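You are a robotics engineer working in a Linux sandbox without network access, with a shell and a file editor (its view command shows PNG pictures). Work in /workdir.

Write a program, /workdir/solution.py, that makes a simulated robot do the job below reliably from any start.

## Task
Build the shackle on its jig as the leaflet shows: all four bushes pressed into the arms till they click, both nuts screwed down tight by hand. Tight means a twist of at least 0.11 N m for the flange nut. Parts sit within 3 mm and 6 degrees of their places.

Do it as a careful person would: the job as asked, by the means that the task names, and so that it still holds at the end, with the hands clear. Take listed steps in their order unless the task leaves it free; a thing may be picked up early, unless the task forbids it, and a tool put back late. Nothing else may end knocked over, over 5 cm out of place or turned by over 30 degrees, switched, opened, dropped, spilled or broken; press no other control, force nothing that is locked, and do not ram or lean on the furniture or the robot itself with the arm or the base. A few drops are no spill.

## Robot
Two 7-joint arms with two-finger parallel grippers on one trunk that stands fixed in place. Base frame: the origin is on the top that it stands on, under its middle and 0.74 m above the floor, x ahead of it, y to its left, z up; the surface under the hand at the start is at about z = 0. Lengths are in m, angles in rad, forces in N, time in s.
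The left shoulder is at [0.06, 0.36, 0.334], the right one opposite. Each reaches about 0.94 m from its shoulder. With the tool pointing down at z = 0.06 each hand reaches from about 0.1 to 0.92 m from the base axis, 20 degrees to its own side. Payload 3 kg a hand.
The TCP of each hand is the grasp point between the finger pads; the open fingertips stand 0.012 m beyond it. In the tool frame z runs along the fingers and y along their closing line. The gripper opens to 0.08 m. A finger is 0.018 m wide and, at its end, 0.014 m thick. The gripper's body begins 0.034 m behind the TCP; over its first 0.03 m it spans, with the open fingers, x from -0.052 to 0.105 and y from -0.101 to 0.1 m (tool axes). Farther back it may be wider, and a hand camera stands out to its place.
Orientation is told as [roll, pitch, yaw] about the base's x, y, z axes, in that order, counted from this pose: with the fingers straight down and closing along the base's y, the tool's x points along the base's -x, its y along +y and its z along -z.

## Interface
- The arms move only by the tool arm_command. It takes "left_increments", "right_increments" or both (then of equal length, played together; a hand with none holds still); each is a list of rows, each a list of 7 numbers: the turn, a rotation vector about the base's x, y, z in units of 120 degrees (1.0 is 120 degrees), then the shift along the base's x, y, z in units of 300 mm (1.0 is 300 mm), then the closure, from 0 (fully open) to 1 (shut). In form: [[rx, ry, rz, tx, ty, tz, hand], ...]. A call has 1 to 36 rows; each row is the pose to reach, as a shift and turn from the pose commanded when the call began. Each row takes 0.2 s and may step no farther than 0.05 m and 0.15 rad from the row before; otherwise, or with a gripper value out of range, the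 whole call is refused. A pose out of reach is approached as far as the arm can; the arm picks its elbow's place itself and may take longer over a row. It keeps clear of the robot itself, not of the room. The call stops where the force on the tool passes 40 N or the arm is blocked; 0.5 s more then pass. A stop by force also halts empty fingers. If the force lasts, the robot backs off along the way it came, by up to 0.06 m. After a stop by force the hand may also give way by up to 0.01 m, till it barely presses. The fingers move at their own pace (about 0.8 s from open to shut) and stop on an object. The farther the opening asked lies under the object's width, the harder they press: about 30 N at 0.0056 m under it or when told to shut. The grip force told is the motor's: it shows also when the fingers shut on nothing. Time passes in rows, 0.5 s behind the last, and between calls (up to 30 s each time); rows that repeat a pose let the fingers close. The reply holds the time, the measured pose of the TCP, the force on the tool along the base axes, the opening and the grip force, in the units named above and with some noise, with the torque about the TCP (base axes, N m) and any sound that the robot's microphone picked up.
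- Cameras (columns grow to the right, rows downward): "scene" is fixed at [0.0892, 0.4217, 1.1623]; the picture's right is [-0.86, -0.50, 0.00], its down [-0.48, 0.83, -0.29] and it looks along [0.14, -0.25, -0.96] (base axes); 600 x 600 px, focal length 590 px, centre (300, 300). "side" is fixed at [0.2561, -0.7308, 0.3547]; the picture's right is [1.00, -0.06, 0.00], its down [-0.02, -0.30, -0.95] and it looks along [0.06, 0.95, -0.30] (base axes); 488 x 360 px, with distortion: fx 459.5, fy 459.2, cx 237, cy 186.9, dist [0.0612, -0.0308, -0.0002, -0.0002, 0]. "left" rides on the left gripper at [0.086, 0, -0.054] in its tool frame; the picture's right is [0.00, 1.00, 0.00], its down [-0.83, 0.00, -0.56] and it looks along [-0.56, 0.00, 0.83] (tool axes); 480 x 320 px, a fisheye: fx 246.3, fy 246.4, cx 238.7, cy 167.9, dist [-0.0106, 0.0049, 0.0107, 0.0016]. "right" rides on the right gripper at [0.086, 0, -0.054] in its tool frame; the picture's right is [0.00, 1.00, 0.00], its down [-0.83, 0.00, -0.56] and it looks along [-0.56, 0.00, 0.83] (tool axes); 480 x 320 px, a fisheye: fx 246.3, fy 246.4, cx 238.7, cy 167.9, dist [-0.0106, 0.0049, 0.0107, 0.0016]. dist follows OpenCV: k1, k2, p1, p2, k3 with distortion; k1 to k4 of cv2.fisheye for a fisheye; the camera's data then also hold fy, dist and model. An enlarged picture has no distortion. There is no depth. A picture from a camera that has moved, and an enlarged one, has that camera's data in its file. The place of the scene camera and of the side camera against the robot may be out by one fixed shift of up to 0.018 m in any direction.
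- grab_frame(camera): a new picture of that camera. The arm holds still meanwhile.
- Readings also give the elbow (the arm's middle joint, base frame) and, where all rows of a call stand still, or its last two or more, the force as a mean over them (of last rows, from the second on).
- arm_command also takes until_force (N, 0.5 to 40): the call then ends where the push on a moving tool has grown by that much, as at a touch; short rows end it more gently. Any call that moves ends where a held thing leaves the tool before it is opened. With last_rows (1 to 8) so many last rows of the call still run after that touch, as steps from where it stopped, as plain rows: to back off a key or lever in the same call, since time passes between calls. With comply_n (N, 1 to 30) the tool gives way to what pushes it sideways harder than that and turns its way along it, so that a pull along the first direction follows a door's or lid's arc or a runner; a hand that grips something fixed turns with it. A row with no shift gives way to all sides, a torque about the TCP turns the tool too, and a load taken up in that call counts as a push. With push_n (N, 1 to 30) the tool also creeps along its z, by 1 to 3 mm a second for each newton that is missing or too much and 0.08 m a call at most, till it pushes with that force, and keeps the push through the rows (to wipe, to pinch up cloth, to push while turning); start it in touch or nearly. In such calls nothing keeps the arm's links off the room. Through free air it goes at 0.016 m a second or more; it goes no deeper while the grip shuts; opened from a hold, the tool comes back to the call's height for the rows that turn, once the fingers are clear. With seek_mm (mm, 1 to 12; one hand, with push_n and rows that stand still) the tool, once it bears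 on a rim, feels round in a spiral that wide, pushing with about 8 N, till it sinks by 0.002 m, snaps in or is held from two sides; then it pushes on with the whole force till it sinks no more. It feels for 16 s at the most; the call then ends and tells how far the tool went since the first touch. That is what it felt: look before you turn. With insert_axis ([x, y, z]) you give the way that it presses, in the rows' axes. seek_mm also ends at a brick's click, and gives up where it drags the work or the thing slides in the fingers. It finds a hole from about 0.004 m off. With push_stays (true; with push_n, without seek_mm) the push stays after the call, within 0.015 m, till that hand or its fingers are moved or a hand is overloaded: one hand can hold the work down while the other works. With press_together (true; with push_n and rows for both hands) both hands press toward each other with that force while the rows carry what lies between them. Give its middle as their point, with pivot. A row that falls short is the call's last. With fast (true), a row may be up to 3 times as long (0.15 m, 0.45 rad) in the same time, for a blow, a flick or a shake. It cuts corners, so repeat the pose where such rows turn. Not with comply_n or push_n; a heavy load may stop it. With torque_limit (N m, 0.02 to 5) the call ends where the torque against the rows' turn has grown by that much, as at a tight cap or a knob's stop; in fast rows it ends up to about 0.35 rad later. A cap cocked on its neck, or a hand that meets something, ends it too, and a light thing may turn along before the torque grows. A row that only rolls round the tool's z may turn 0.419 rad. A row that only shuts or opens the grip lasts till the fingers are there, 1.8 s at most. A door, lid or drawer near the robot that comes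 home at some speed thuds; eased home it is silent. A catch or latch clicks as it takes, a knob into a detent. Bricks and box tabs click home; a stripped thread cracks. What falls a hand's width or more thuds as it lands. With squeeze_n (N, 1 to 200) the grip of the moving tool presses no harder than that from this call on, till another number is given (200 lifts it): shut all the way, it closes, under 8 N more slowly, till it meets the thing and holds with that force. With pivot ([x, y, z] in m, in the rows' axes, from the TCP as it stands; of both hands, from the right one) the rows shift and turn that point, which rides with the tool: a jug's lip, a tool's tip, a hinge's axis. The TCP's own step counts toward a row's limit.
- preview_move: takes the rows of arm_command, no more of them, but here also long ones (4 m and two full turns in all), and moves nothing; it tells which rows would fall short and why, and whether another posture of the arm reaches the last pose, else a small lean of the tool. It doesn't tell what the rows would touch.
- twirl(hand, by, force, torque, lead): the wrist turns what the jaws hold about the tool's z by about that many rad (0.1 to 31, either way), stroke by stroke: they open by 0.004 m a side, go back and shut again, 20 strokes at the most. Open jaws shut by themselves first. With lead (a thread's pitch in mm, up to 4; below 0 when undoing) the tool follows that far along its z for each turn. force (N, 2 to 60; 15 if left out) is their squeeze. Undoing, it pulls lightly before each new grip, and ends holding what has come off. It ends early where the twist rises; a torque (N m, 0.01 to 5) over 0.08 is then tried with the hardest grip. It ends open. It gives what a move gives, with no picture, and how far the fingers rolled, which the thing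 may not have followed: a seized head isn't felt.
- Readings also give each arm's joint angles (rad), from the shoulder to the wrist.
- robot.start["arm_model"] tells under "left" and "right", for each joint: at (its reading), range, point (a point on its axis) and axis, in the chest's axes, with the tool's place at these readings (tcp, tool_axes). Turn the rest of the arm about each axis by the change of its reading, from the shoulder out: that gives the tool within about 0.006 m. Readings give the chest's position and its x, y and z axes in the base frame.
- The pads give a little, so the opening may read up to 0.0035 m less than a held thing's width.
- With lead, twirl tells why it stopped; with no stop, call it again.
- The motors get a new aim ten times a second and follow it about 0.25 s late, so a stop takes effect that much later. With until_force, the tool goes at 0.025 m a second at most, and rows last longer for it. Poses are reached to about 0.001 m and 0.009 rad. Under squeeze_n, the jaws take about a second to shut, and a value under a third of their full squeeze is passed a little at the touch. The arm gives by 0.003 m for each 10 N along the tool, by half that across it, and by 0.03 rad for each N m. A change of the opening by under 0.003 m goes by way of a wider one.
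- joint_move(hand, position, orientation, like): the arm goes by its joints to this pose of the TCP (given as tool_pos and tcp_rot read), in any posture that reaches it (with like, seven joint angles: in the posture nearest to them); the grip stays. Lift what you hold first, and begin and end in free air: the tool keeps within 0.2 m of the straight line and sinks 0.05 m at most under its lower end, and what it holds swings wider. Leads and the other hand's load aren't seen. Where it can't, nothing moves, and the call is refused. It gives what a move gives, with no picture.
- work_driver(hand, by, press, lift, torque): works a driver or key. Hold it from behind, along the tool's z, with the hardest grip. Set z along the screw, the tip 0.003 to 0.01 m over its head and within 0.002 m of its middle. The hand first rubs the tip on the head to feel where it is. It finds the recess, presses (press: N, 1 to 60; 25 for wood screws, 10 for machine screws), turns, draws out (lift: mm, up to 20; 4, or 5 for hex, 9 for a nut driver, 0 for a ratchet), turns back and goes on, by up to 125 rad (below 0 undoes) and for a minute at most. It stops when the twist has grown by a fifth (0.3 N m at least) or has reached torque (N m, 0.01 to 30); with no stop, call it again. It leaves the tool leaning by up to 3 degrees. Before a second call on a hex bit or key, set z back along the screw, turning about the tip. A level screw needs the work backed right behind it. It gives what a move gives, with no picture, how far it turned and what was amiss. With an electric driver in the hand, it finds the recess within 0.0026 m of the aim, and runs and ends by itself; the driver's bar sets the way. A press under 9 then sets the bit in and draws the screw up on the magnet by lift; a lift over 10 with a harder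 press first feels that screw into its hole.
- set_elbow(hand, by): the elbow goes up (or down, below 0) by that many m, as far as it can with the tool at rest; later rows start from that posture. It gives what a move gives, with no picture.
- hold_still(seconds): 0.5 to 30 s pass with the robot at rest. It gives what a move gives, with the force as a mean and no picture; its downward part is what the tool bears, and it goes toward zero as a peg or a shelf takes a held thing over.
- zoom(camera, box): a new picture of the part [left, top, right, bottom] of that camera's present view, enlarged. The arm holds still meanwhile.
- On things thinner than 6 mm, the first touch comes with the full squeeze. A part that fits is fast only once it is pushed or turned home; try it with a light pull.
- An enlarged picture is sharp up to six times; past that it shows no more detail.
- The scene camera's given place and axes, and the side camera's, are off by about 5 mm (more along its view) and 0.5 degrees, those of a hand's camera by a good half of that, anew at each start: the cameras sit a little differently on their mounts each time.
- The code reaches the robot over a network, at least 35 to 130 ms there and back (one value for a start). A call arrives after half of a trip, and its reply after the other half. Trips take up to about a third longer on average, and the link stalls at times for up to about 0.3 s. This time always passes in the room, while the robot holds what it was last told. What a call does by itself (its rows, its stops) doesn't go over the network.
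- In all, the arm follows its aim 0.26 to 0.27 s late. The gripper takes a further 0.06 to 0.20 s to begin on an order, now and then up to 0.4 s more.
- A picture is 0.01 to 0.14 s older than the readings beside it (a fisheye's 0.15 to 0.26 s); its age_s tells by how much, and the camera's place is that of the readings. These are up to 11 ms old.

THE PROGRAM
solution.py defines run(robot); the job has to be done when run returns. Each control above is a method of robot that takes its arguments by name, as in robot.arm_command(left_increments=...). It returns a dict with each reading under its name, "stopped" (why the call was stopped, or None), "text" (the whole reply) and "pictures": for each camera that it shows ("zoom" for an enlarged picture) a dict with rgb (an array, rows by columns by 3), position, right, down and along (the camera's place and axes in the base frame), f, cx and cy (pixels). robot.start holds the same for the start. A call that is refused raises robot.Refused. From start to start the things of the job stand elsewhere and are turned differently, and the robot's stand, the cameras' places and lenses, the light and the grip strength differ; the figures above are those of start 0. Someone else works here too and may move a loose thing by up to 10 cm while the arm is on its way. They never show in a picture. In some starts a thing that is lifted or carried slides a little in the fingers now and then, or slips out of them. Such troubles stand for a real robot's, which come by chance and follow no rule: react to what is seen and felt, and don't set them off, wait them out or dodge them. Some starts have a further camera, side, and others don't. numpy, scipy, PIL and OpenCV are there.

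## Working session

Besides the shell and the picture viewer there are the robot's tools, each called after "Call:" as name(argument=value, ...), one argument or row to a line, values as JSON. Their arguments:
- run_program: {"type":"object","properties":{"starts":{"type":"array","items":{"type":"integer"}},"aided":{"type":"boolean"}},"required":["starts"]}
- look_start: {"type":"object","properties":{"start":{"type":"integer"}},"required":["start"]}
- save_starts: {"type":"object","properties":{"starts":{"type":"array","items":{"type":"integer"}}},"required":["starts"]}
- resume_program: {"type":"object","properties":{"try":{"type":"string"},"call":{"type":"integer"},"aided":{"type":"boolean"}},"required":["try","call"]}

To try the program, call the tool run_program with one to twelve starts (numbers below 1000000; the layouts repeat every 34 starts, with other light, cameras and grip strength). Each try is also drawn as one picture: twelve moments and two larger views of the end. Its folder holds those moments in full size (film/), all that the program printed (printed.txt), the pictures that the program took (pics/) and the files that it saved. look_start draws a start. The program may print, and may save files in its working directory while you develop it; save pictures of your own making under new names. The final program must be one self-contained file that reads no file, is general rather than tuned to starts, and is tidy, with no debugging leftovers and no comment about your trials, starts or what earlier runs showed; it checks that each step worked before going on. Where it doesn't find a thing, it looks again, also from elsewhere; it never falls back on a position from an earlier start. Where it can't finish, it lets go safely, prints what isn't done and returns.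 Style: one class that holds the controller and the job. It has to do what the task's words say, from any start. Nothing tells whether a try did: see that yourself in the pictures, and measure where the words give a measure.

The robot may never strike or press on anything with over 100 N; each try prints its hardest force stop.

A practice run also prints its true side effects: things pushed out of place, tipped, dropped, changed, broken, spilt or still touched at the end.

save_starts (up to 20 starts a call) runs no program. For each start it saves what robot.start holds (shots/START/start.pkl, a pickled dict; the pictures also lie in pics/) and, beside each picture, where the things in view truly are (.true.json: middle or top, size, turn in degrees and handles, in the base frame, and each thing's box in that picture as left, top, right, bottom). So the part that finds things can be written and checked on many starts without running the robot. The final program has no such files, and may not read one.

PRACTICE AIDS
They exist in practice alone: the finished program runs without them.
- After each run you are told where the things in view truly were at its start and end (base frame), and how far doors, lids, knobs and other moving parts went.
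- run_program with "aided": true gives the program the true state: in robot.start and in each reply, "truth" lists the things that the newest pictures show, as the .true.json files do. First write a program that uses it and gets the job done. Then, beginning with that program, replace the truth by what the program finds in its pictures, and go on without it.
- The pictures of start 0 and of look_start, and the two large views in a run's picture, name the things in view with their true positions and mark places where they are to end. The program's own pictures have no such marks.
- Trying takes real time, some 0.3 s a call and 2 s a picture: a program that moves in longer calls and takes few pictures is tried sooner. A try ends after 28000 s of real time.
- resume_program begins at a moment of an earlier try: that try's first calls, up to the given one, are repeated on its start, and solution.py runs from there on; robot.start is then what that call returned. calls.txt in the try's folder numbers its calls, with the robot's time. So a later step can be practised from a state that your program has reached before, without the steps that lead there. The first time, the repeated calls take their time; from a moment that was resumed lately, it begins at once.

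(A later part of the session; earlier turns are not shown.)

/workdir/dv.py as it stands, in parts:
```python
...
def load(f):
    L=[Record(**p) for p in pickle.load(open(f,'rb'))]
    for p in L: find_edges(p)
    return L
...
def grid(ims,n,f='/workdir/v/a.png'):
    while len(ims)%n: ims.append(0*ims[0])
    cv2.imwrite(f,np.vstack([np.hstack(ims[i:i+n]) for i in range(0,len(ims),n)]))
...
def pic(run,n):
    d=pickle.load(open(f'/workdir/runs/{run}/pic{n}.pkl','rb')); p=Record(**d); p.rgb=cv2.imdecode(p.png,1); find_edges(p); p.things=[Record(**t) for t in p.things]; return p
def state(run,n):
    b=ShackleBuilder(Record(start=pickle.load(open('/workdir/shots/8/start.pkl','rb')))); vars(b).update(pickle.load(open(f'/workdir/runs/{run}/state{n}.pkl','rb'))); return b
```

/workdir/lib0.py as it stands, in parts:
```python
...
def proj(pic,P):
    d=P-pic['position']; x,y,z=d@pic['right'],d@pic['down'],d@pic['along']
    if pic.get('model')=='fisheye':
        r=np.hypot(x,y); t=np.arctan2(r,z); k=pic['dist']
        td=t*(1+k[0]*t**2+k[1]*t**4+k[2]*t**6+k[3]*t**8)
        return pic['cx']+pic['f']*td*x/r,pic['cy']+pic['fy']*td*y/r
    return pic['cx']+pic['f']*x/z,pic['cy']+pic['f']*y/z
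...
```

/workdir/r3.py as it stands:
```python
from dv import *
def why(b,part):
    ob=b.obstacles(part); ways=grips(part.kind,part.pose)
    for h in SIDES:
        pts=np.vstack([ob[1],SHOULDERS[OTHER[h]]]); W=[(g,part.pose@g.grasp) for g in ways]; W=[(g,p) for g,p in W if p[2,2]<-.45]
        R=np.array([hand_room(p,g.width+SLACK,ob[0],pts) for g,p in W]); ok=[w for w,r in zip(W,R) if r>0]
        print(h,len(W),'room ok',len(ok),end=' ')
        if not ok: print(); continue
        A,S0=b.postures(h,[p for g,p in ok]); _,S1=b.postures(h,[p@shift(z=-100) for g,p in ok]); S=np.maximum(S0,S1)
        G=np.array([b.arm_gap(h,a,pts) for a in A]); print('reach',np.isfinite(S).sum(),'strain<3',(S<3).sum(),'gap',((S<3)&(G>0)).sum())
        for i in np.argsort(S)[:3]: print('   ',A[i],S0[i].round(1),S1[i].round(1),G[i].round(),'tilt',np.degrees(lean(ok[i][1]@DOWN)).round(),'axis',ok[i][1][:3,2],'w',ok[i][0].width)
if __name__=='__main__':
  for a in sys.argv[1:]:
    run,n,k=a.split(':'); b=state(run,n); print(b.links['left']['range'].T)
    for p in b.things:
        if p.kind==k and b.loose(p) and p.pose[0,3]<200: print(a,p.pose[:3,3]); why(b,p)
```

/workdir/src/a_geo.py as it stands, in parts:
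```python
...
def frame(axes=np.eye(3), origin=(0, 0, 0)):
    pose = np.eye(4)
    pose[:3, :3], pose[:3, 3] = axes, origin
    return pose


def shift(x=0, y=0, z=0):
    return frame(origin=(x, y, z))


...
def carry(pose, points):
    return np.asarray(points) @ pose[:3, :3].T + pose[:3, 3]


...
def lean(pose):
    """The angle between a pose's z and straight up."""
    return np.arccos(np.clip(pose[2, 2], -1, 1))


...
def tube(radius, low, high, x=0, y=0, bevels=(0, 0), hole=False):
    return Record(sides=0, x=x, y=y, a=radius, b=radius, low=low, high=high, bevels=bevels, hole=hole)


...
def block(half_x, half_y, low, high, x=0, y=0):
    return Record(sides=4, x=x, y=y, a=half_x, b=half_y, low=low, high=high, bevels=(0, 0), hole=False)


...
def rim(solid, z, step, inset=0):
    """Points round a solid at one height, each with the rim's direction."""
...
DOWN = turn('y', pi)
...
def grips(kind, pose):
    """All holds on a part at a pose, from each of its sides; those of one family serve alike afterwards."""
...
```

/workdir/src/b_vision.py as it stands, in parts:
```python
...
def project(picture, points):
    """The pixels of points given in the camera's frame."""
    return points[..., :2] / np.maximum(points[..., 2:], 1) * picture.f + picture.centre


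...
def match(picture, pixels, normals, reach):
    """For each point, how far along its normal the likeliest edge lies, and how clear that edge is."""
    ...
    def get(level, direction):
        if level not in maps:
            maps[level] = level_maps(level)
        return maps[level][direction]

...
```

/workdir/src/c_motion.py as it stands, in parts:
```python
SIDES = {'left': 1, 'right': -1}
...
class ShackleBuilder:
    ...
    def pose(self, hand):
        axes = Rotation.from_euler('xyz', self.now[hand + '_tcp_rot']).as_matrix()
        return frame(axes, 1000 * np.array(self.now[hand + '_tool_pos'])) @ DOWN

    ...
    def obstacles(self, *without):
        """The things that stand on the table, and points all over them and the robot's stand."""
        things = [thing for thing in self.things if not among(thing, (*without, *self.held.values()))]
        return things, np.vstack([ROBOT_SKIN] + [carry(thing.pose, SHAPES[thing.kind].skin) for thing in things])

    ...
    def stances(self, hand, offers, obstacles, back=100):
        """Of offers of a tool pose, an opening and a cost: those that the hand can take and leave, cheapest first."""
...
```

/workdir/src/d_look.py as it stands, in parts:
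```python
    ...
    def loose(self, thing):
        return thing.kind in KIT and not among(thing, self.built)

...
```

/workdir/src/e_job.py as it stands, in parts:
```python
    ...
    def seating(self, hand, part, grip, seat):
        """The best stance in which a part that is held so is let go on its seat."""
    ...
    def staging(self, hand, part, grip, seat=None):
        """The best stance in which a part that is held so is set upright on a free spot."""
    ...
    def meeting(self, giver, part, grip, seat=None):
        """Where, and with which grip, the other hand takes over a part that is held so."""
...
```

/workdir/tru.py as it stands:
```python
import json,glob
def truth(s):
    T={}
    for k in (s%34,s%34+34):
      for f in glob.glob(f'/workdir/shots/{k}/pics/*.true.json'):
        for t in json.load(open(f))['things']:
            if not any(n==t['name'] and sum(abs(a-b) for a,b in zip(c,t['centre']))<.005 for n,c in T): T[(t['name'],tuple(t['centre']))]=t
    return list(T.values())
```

View /workdir/v/a.png

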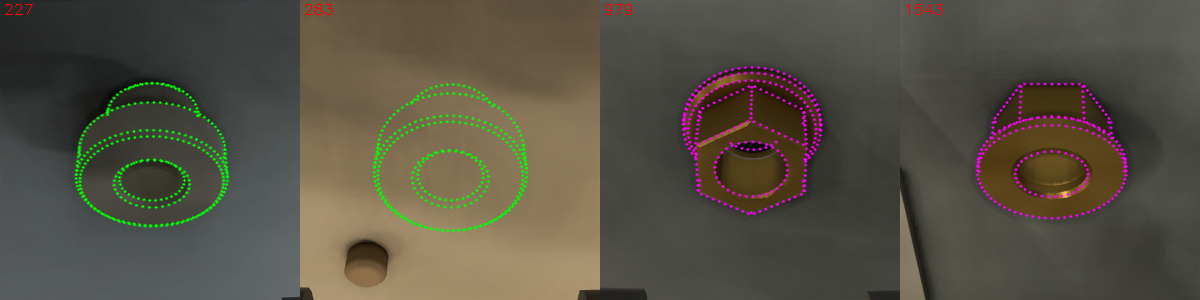

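```bash
cd /workdir && sed -n '/^109[3-9] \|^110[01] /p' runs/029_start20/texts.txt | cut -c1-200; grep -A3 "^#109[0-9]" runs/029_start20/log.txt | cut -c1-130 | head; echo; sed -n '/^96[5-9] \|^97[0-9] /p' runs/029_start1/texts.txt | cut -c1-150; ls runs/029_start1/film | head -20; grep -A3 "^#233 TROUBLE" runs/029_start2/log.txt | cut -c1-150; python - <<'EOF'
from dv import *
b=state('029_start1',275)
for t in b.things[:4]: print(t.kind,t.pose[:3,3],t.pose[:3,0],t.pose[:3,1])
EOF
```

```text
1093 arm_command {'left_increments': 2} 1790.1 left [438.7 388.3  55.4] [-0.1, -0.8, -0.7] 0.0296 head pan, tilt: [-0.089, 1.121] ; stops so far: 2, the hardest at 41 N
1094 hold_still {'seconds': 0.5} 1791.1 right [ 138.9 -820.2  398.6] [0.2, 0.4, 0.4] 0.0399 head pan, tilt: [-0.089, 1.121] ; stops so far: 2, the hardest at 41 N
1096 preview_move ok
1097 arm_command {'left_increments': 2} 1795.8 left [439.5 388.1  54.4] [1.0, 0.5, 0.1] 0.0296 head pan, tilt: [-0.089, 1.121] ; stops so far: 2, the hardest at 41 N
1098 arm_command {'left_increments': 9, 'until_force': 6} 1798.2 left [439.6 387.   13.7] [-0.3, -0.3, -0.1] 0.0296 head pan, tilt: [-0.089, 1.121] ; stops so far: 2, the hardest at 41 N
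1099 arm_command {'left_increments': 2} 1799.4 left [439.8 387.2  15. ] [-0.7, 0.2, 3.8] 0.0185 head pan, tilt: [-0.089, 1.121] ; stops so far: 3, the hardest at 41 N ; stopped in row 2 (left hand): t
1100 arm_command {'left_increments': 2} 1800.4 left [439.3 387.8  27.9] [-0.6, 0.3, -0.4] 0.0185 head pan, tilt: [-0.089, 1.121] ; stops so far: 3, the hardest at 41 N
1101 preview_move ok
#1090 t1783 c0.3 inspect nut [439.29 388.49  -0.  ] lean0.0 yaw0.0 d[-0.71 -1.51 -0.  ] clear0.68
#1090 t1783 c3.3 plan_pick left w19 tilt0 rel0 cost0.20
#1095 t1791 c0.2 inspect nut [439.38 388.39  -0.  ] lean0.0 yaw-0.6 d[ 0.09 -0.11  0.  ] clear0.80
#1095 t1791 c3.4 plan_pick left w19 tilt0 rel0 cost0.20
#1099 t1799 c0.0 take nut True 18.5
#1104 t1808 c0.7 check_grip [-0.97  0.12 -0.12] [-0. -0.  0.] clear0.46
#1108 t1815 c1.7 put_down [440.3 389.5]
#1108 t1815 c3.7 plan_pick left w19 tilt0 rel0 cost0.14

965 hold_still {'seconds': 0.5} 1792.5 right [ 140.4 -819.1  400.2] [-0.1, 0.1, -0.5] 0.0365 
967 arm_command {'left_increments': 2} 1793.9 left [471.  448.6  25.1] [-0.6, -0.6, -0.6] 0.0187 
968 arm_command {'left_increments': 12, 'until_force': 3} 1796.3 left [472.  448.5  17.4] [0.7, 0.1, 0.3] 0.0187 stopped in row 9 (left hand): the for
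969 arm_command {'left_increments': 2} 1797.5 left [471.9 448.5  17.3] [0.6, 0.6, 0.2] 0.0294 
970 arm_command {'left_increments': 5} 1799.1 left [468.3 449.   66.3] [0.3, -0.5, 0.5] 0.0294 
971 preview_move ok
972 arm_command {'left_increments': 6} 1804.4 left [469.5 450.5 116.4] [-0.4, -0.3, 0.0] 0.0294 
973 hold_still {'seconds': 0.5} 1805.5 right [ 140.4 -819.1  400.2] [0.1, -0.7, 0.0] 0.0365 
975 preview_move ok
976 arm_command {'left_increments': 6} 1811.5 left [471.8 449.   58.6] [0.1, 0.1, 0.8] 0.0294 
977 arm_command {'left_increments': 2} 1812.4 left [471.7 450.6  55.6] [-0.8, 0.1, 0.1] 0.0294 
978 hold_still {'seconds': 0.5} 1813.5 right [ 140.4 -819.1  400.2] [1.0, 0.5, 1.7] 0.0365 
00_0s.png
01_79s.png
02_151s.png
03_295s.png
04_451s.png
05_768s.png
06_946s.png
07_1319s.png
08_1712s.png
09_2342s.png
10_2740s.png
11_3181s.png
#233 TROUBLE the fingers did not get the bush
#279 t420 c8.6 find_loose_parts ji0:0.48 le63:0.50 sp0:0.18 bo0:0.51 ar0:0.39 bu0:0.45 bo0:0.48 bo0:0.46 sp1:0.64 ar0:0.56 bu180:0.65 nu0:0.60 nu0:0.5
#279 t420 c1.7 plan_pick right w30 tilt10 rel10 cost1.54
#283 t437 c0.2 inspect bush [145.05 162.74   0.01] lean0.0 yaw-0.0 d[-0.23  0.23  0.01] clear0.58
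jig [250.04  50.13  -0.  ] [-0.  1. -0.] [-1. -0. -0.]
leaflet [460.17 144.58   0.  ] [-0.07 -1.    0.  ] [ 0.45 -0.03  0.89]
spacer board [ 293.41 -250.73   -0.  ] [0.93 0.36 0.  ] [-0.36  0.93  0.  ]
bolt board [287.4  306.33  -0.  ] [ 1.    0.06 -0.  ] [-0.06  1.    0.  ]
```

View /workdir/runs/029_start1/film.png

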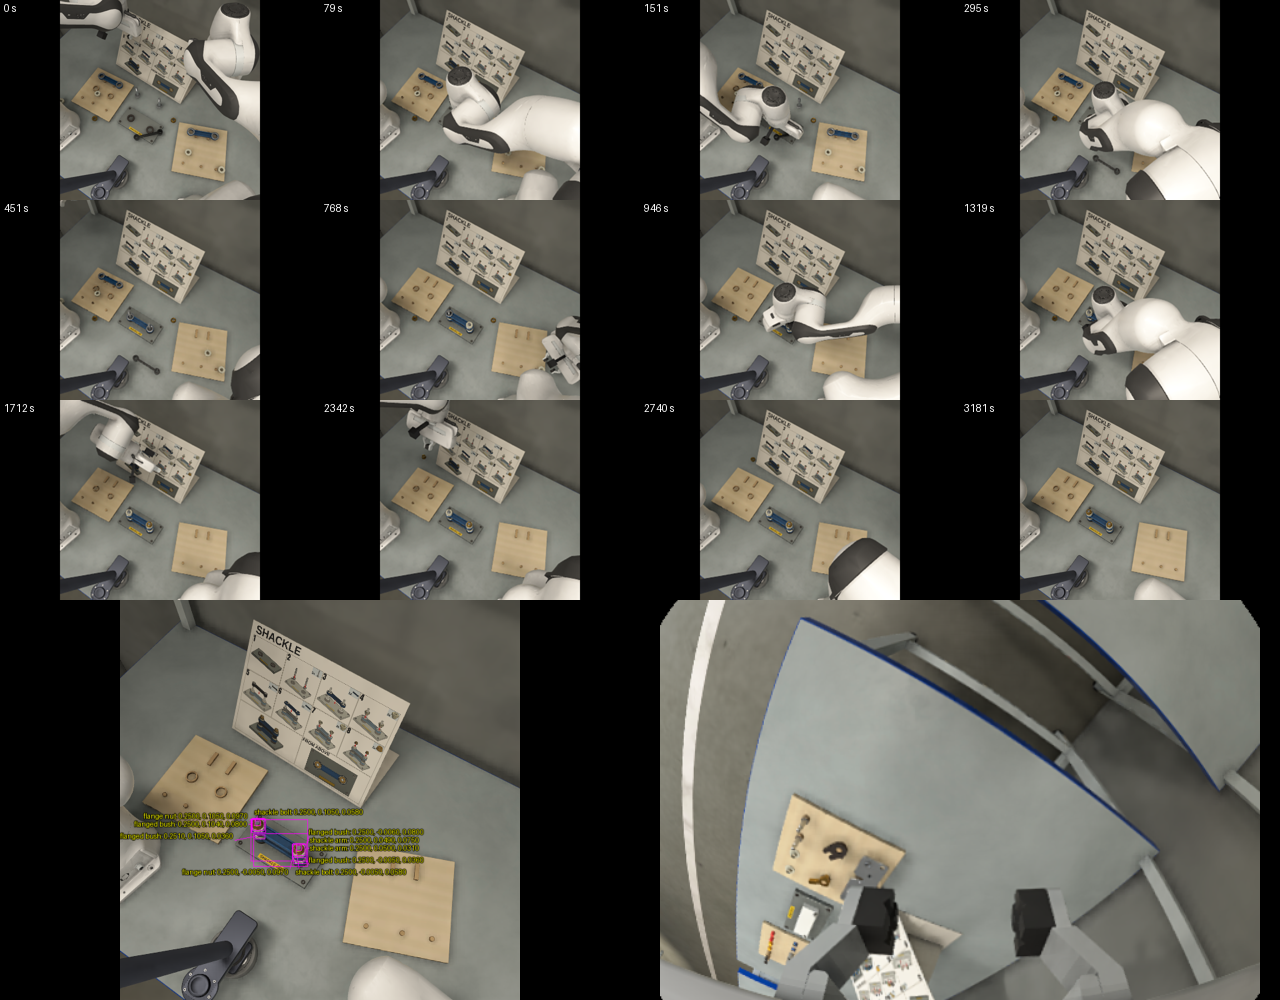

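```bash
cd /workdir && cat > e1.py <<'EOF'
import re,glob,numpy as np
np.set_printoptions(precision=1,suppress=True,linewidth=170)
R=[]
for f in sorted(glob.glob('runs/029_*/texts.txt')):
    L=[]
    for l in open(f):
        m=re.match(r"(\d+) arm_command (\{.*?\}) ([\d.]+) (\w+) \[([^\]]*)\] \[[^\]]*\] ([\d.]+)(.*)",l)
        if m: L.append((int(m[1]),eval(m[2]),float(m[3]),m[4],np.array(m[5].split(),float),float(m[6]),m[7]))
    for a,b,c in zip(L,L[1:],L[2:]):
        # close then lift 14
        if b[1].get(b[3]+'_increments')==2 and len(b[1])==1 and a[5]-b[5]>.005 and b[5]>.005 and c[1].get(b[3]+'_increments') in(2,3) and 10<c[4][2]-b[4][2]<18:
            d=c[4]-b[4]-(0,0,14); sh=np.array((60,360 if b[3]=='left' else -360))
            R.append((b[2],np.hypot(*(b[4][:2]-sh)),np.linalg.norm(d),*d,*b[4]))
R=np.array(R); print(len(R))
for name,col,bins in (('time',0,(0,400,800,1200,1600,2000,4000)),('radius',1,(0,300,380,440,500,560,620,900))):
    for lo,hi in zip(bins,bins[1:]):
        s=R[(R[:,col]>=lo)&(R[:,col]<hi)]
        if len(s): print(name,lo,hi,len(s),'rms',np.sqrt((s[:,2]**2).mean()).round(2),'max',s[:,2].max().round(1))
print(R[np.argsort(-R[:,2])[:10]])
EOF
python e1.py
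```

```text
171
time 0 400 36 rms 0.97 max 2.4
time 400 800 42 rms 0.96 max 2.1
time 800 1200 19 rms 0.85 max 1.5
time 1200 1600 35 rms 0.93 max 1.9
time 1600 2000 23 rms 1.03 max 1.7
time 2000 4000 16 rms 1.32 max 2.6
radius 0 300 18 rms 1.0 max 2.0
radius 300 380 24 rms 0.98 max 1.9
radius 380 440 64 rms 1.03 max 2.6
radius 440 500 10 rms 0.82 max 1.4
radius 500 560 19 rms 1.06 max 2.4
radius 560 620 21 rms 0.78 max 2.1
radius 620 900 15 rms 1.14 max 1.9
[[2056.1  417.1    2.6    2.     1.    -1.4  467.4  449.4   16.7]
 [ 164.   516.3    2.4   -2.3   -0.5    0.5  339.8  -73.9   29.3]
 [ 520.7  617.5    2.1   -1.3    0.8   -1.4  172.9 -247.1   16.7]
 [2199.5  418.5    2.1    0.2    1.9   -0.8  469.   448.5   17.1]
 [ 772.3  207.5    2.    -1.3   -0.5    1.5  267.4 -367.3   32.2]
 [1257.2  335.4    1.9   -1.1    1.3    0.9  383.3  449.2   17.1]
 [ 357.7  648.4    1.9   -1.3    0.7   -1.2  357.5 -216.1   40.4]
 [2764.4  422.4    1.8   -0.2   -0.4   -1.7  481.2  391.7   15.2]
 [1663.   621.1    1.7    0.8    1.2   -0.9  160.5  252.9   17.9]
 [ 659.   631.4    1.7    0.4   -0.2    1.6  209.3  253.5   33.7]]
```

```bash
cd /workdir && grep -v "inspect\|^peck" runs/029_start8/log.txt | cut -c1-230 | head -48; ls runs/029_start8/state*
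```

```text
#96 t124 c6.8 calibrate [300.15 199.68  -0.  ] lean0.0 yaw89.9 [ 0.85 -1.17  3.06] [ 0.3 -0.   0.1] [ 1.96 -2.17 -1.23] [ 0.3 -0.1 -0.1]
#96 t124 c10.3 find_loose_parts ji0:0.45 le63:0.35 sp0:0.48 bo0:0.44 sp2:0.59 ar0:0.59 ar0:0.58 nu0:0.70 nu0:0.64 bu0:0.62 bu0:0.60 bo0:0.53 bu0:0.49 bo0:0.49 bu0:0.47
checkpoint 96
#96 t124 c0.9 plan_pick right w12 tilt0 rel0 cost1.13
#102 t156 c0.6 plan_pick right w12 tilt0 rel0 cost0.28
#106 t160 c0.5 plan_pick right w12 tilt0 rel0 cost0.28
#110 t165 c0.0 take bolt True 11.2
checkpoint 111
#113 TROUBLE the bolt has slipped out of the fingers
#163 t220 c11.7 find_loose_parts ji0:0.45 le63:0.35 sp0:0.48 bo0:0.44 ar0:0.58 sp0:0.55 ar0:0.53 nu0:0.65 nu0:0.64 bu0:0.59 bu0:0.56 bo0:0.47 bu0:0.47 bu0:0.41 bo95:0.38
#163 t220 c1.4 plan_pick right w12 tilt10 rel10 cost1.96
#168 t242 c1.3 plan_pick right w12 tilt10 rel10 cost1.11
#172 t246 c1.4 plan_pick right w12 tilt10 rel10 cost1.11
#176 t252 c0.0 take bolt True 11.3
checkpoint 177
#179 TROUBLE the bolt has slipped out of the fingers
#229 t306 c10.2 find_loose_parts ji0:0.45 le63:0.35 sp0:0.48 bo0:0.44 ar0:0.60 ar0:0.58 sp1:0.58 nu0:0.64 nu0:0.62 bu0:0.58 bu0:0.56 bo0:0.51 bu0:0.45 bu0:0.45 bo95:0.40
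#229 t306 c1.0 plan_pick right w12 tilt0 rel0 cost1.61
#234 t327 c1.0 plan_pick right w12 tilt0 rel0 cost0.76
#239 t332 c1.1 plan_pick right w12 tilt0 rel0 cost0.76
#243 t338 c0.0 take bolt True 11.3
checkpoint 244
#248 t344 c0.6 check_grip [-0.02 -0.09  0.25] [0.1 0.  3. ] clear0.46
down [-0.55  0.48 -0.15] [ 0.1 -0.5  0.4] False
#254 t353 c0.1 put_on 
checkpoint 259
#259 plan_pick failed
#259 t357 c2.4 plan_pick right w19 tilt0 rel0 cost0.92
#263 t371 c1.8 plan_pick right w19 tilt0 rel0 cost0.19
#267 t376 c1.6 plan_pick right w19 tilt0 rel0 cost0.17
#271 t382 c0.0 take nut True 18.6
#278 t394 c0.3 check_grip [-0.25  0.04  2.45] [-0.   1.4  0. ] clear0.55
#283 t402 c1.4 put_down [ 439.4 -241.4]
#283 t402 c8.2 make_room 
#283 plan_pick failed
#283 t402 c0.0 make_room 
#283 TROUBLE no hand can get at the bolt
#331 t452 c10.7 find_loose_parts ji0:0.45 le63:0.35 sp0:0.48 bo0:0.44 bo0:0.46 ar0:0.59 ar0:0.58 sp2:0.58 nu0:0.67 nu0:0.67 bu0:0.59 bu0:0.57 bu0:0.45 bu0:0.45 bo95:0.37
#331 plan_pick failed
#331 t452 c0.0 make_room 
#331 TROUBLE no hand can get at the bolt
#383 t515 c10.6 find_loose_parts ji0:0.45 le63:0.35 sp0:0.48 bo0:0.44 bo0:0.46 sp0:0.59 ar0:0.58 ar0:0.55 nu0:0.65 nu0:0.65 bu0:0.59 bu0:0.58 bu0:0.48 bu0:0.45 bo95:0.39
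#383 plan_pick failed
#383 t515 c0.0 make_room 
#383 TROUBLE no hand can get at the bolt
#434 t578 c10.6 find_loose_parts ji0:0.45 le63:0.35 sp0:0.48 bo0:0.44 bo0:0.46 ar0:0.60 ar0:0.57 sp1:0.56 nu0:0.66 nu0:0.66 bu0:0.56 bu0:0.55 bu0:0.47 bu0:0.44 bo95:0.38
#434 plan_pick failed
#434 t578 c0.0 make_room 
runs/029_start8/state111.pkl
runs/029_start8/state177.pkl
runs/029_start8/state244.pkl
runs/029_start8/state259.pkl
runs/029_start8/state96.pkl
```

```bash
cd /workdir && cat > q2.py <<'EOF'
from r3 import *
b=state('029_start8',259)
p=[t for t in b.things if t.kind=='bolt' and b.loose(t)][0]; print(p.pose)
b.things=[t for t in b.things if not(t.kind=='nut' and t.pose[1,3]<100)]
why(b,p)
ob=b.obstacles(p); ways=grips(p.kind,p.pose); seat=b.jig@shift(55,0,12)
for h in SIDES:
    offers=[Record(grip=g,pose=p.pose@g.grasp,opening=22,cost=g.cost) for g in ways if (p.pose@g.grasp)[2,2]<-.45]
    S=list(b.stances(h,offers,ob)); print(h,len(S))
    fam={}
    for s in S: fam.setdefault(s.grip.family,s)
    for k,s in list(fam.items())[:14]:
        A=(h,p,s.grip); print(k,round(s.cost,1),'tilt',round(np.degrees(lean(s.pose@DOWN))),'rel',round(np.degrees(lean(s.grip.grasp@DOWN))),'cam',s.grip.grasp[2,0].round(2),s.grip.grasp[2,3].round(),bool(b.seating(*A,seat)),bool(b.staging(*A)),bool(b.meeting(*A)))
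EOF
python q2.py
```

```text
[[  0.06   0.22  -0.97 160.72]
 [  0.09  -0.97  -0.21 125.36]
 [ -0.99  -0.08  -0.08  15.6 ]
 [  0.     0.     0.     1.  ]]
left 1983 room ok 76 reach 20 strain<3 20 gap 20
    [ 1.23  0.22  0.04  2.87  1.05  0.49 -2.65] 0.6 0.7 72.0 tilt 27.0 axis [-0.45  0.06 -0.89] w 12
    [1.23 0.22 0.04 2.87 1.05 0.49 0.49] 0.6 0.7 72.0 tilt 27.0 axis [-0.45  0.06 -0.89] w 12
    [1.1  0.24 0.03 2.86 1.3  0.62 0.06] 0.6 0.9 75.0 tilt 35.0 axis [-0.56 -0.12 -0.82] w 12
right 1983 room ok 76 reach 76 strain<3 76 gap 76
    [ 1.44  0.5   0.01  2.29  0.06  0.55 -1.93] 0.0 0.0 115.0 tilt 11.0 axis [-0.06 -0.19 -0.98] w 12
    [1.44 0.5  0.01 2.29 0.06 0.55 1.21] 0.0 0.0 115.0 tilt 11.0 axis [-0.06 -0.19 -0.98] w 12
    [1.44 0.5  0.01 2.29 0.06 0.54 1.21] 0.0 0.0 115.0 tilt 11.0 axis [-0.06 -0.19 -0.98] w 12
left 20
(136, 0) 3.6 tilt 35 rel 130 cam 0.77 44.0 False False False
(83, 0) 3.9 tilt 25 rel 120 cam -0.87 44.0 False False False
(78, 0) 4.5 tilt 35 rel 130 cam 0.77 58.0 False False False
(84, 0) 4.5 tilt 27 rel 120 cam -0.87 43.0 False False False
(92, 0) 4.7 tilt 11 rel 90 cam -1.0 48.0 False False False
(89, 0) 4.8 tilt 11 rel 100 cam -0.98 47.0 False False False
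(79, 0) 4.9 tilt 35 rel 130 cam 0.77 56.0 False False False
(137, 0) 4.9 tilt 35 rel 130 cam 0.77 42.0 False False False
(134, 0) 5.1 tilt 25 rel 120 cam 0.87 44.0 False False False
(11, 0) 5.1 tilt 11 rel 100 cam -0.98 60.0 False False False
(8, 0) 5.2 tilt 18 rel 110 cam -0.94 59.0 False False False
(90, 0) 5.3 tilt 11 rel 100 cam -0.98 46.0 False False False
(135, 0) 5.7 tilt 27 rel 120 cam 0.87 43.0 False False False
(93, 0) 5.7 tilt 11 rel 90 cam -1.0 48.0 False False False
right 76
(88, 0) 0.8 tilt 5 rel 100 cam -0.98 47.0 False False False
(91, 0) 0.9 tilt 5 rel 90 cam -1.0 48.0 False False False
(10, 0) 1.1 tilt 5 rel 100 cam -0.98 61.0 False False False
(89, 0) 1.1 tilt 5 rel 100 cam -0.98 47.0 False False False
(7, 0) 1.1 tilt 15 rel 110 cam -0.94 60.0 False False False
(92, 0) 1.6 tilt 5 rel 90 cam -1.0 48.0 False False False
(86, 0) 1.4 tilt 15 rel 110 cam -0.94 46.0 False False False
(4, 0) 1.4 tilt 25 rel 120 cam -0.87 58.0 False False False
(146, 0) 1.5 tilt 15 rel 110 cam -0.94 70.0 False False False
(83, 0) 1.6 tilt 25 rel 120 cam -0.87 44.0 False False False
(127, 0) 2.0 tilt 5 rel 100 cam 0.98 47.0 False False False
(124, 0) 2.1 tilt 5 rel 90 cam 1.0 48.0 False False False
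(70, 0) 2.3 tilt 5 rel 100 cam 0.98 61.0 False False False
(11, 0) 2.4 tilt 5 rel 100 cam -0.98 60.0 False False False
```

```bash
cd /workdir && cat > q3.py <<'EOF'
from dv import *
ims=[]
for run in sorted(glob.glob('runs/029_*')):
    for f in glob.glob(run+'/pic*.pkl'):
        d=pickle.load(open(f,'rb')); p=Record(**d); l=carry(inv(p.camera),(30,0,70))
        if l[2]>60:
            uv=project(p,l)
            if np.abs(uv-240).max()<190: ims.append((p.camera[2,3],run[5:],int(f.split('pic')[-1][:-4]),p.camera[:3,3].round(),round(p.f)))
for i in sorted(ims,key=lambda x:x[0])[:12]: print(i[1:])
print(len(ims))
EOF
python q3.py; python - <<'EOF'
import cv2,numpy as np
a=cv2.imread('/workdir/shots/0/pics/000_side.png'); b=cv2.imread('/workdir/shots/0/pics/000_scene.png')
a=cv2.resize(a[60:300,0:240],None,fx=2.5,fy=2.5,interpolation=cv2.INTER_CUBIC); b=cv2.resize(b[380:600,60:280],(600,600),interpolation=cv2.INTER_CUBIC)
cv2.imwrite('/workdir/v/a.png',np.hstack([a,b]))
EOF
```

```text
('029_start28', 341, array([ 318., -237.,  430.]), 466)
('029_start28', 334, array([319., -38., 431.]), 466)
('029_start1', 1314, array([319., 241., 434.]), 469)
('029_start1', 132, array([319.,  42., 434.]), 468)
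('029_start1', 1305, array([320.,  42., 435.]), 470)
('029_start1', 140, array([321., 242., 435.]), 472)
('029_start2', 263, array([319., -37., 436.]), 477)
('029_start8', 338, array([319.,  41., 436.]), 470)
('029_start1', 159, array([324., -38., 437.]), 472)
('029_start8', 500, array([318., 242., 437.]), 472)
('029_start8', 345, array([318., 240., 437.]), 470)
('029_start8', 121, array([319.,  40., 437.]), 472)
92
```

View /workdir/v/a.png

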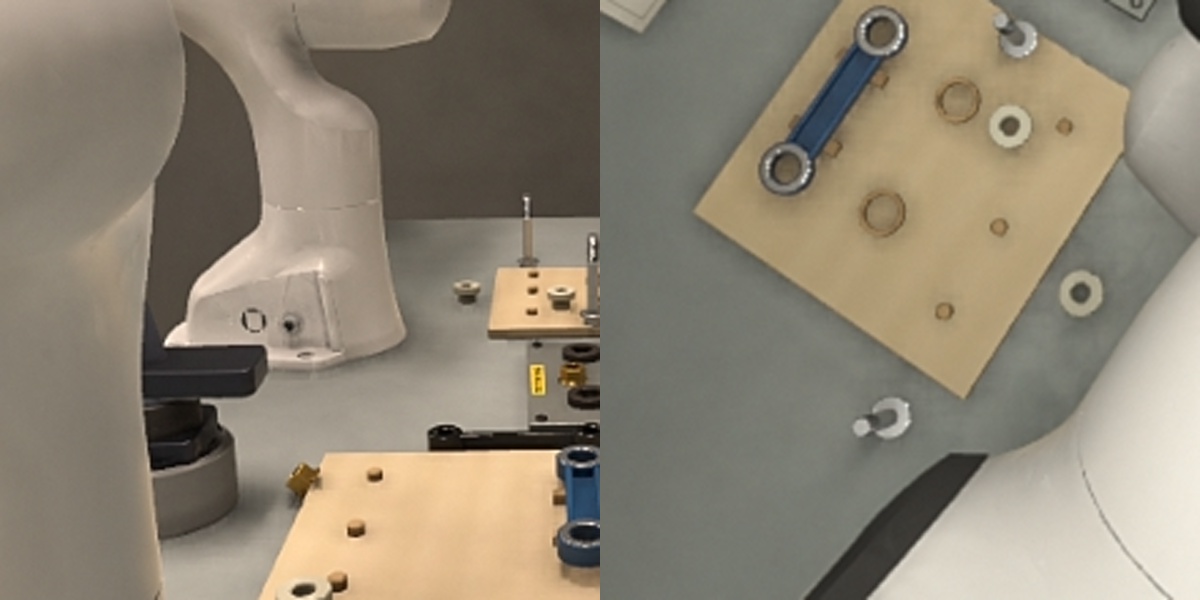

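```bash
cd /workdir && grep -h -o "head pan, tilt: [^;]*" runs/029_*/texts.txt | sort | uniq -c; cat > q4.py <<'EOF'
from dv import *
POST=[tube(54,0,38),tube(40,38,62),block(55,28,93,115,15)]
ims=[]
def over(im,proj,k):
    for s in POST:
        for z in (s.low,s.high):
            for u,v in proj(rim(s,z,3)[:,:3]): cv2.circle(im,(int(u*16),int(v*16)),14,(0,255,0) if z==s.high else (0,0,255),-1,cv2.LINE_AA,4)
    return im
for run,n in (('029_start28',341),('029_start8',338),('029_start8',345)):
    p=pic(run,n); c=project(p,carry(inv(p.camera),(20,0,60))); k=3.2; o=np.clip(c-75,0,330).astype(int)
    im=cv2.resize(p.rgb[o[1]:o[1]+150,o[0]:o[0]+150,::-1],None,fx=k,fy=k,interpolation=cv2.INTER_CUBIC)
    im=(255*(im/255)**.6).astype('u1')
    ims.append(over(im,lambda P:(project(p,carry(inv(p.camera),P))-o+.5)*k-.5,k))
for s in (0,22,30,8,1,2,3,4,5,6,7):
    st=pickle.load(open(f'shots/{s}/start.pkl','rb'))
    if 'side' not in st['pictures'] or len(ims)>5: continue
    c=st['pictures']['side']; T=frame(np.array([c['right'],c['down'],c['along']]).T,1000*np.array(c['position']))
    def pr(P): return cv2.projectPoints(carry(inv(T),np.atleast_2d(P)).astype(float),np.zeros(3),np.zeros(3),np.array([[c['f'],0,c['cx']],[0,c['fy'],c['cy']],[0,0,1.]]),np.array(c['dist']))[0][:,0]
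    o=np.clip(pr((30,0,60))[0]-60,0,240).astype(int); k=4
    im=cv2.resize(c['rgb'][o[1]:o[1]+120,o[0]:o[0]+120,::-1],(480,480),interpolation=cv2.INTER_CUBIC); im=(255*(im/255)**.6).astype('u1')
    ims.append(over(im,lambda P:(pr(P)-o)*k,k)); print(s,c['position'],re.findall('head pan.*',st['text']) if (re:=__import__('re')) else 0)
grid(ims,3)
EOF
python q4.py
```

```text
    144 head pan, tilt: [-0.089, 1.121]
    645 head pan, tilt: [-0.089, 1.121] 
0 [ 0.26 -0.73  0.35] []
22 [-0.28 -0.96  0.41] []
30 [ 0.3  -0.85  0.33] []
```

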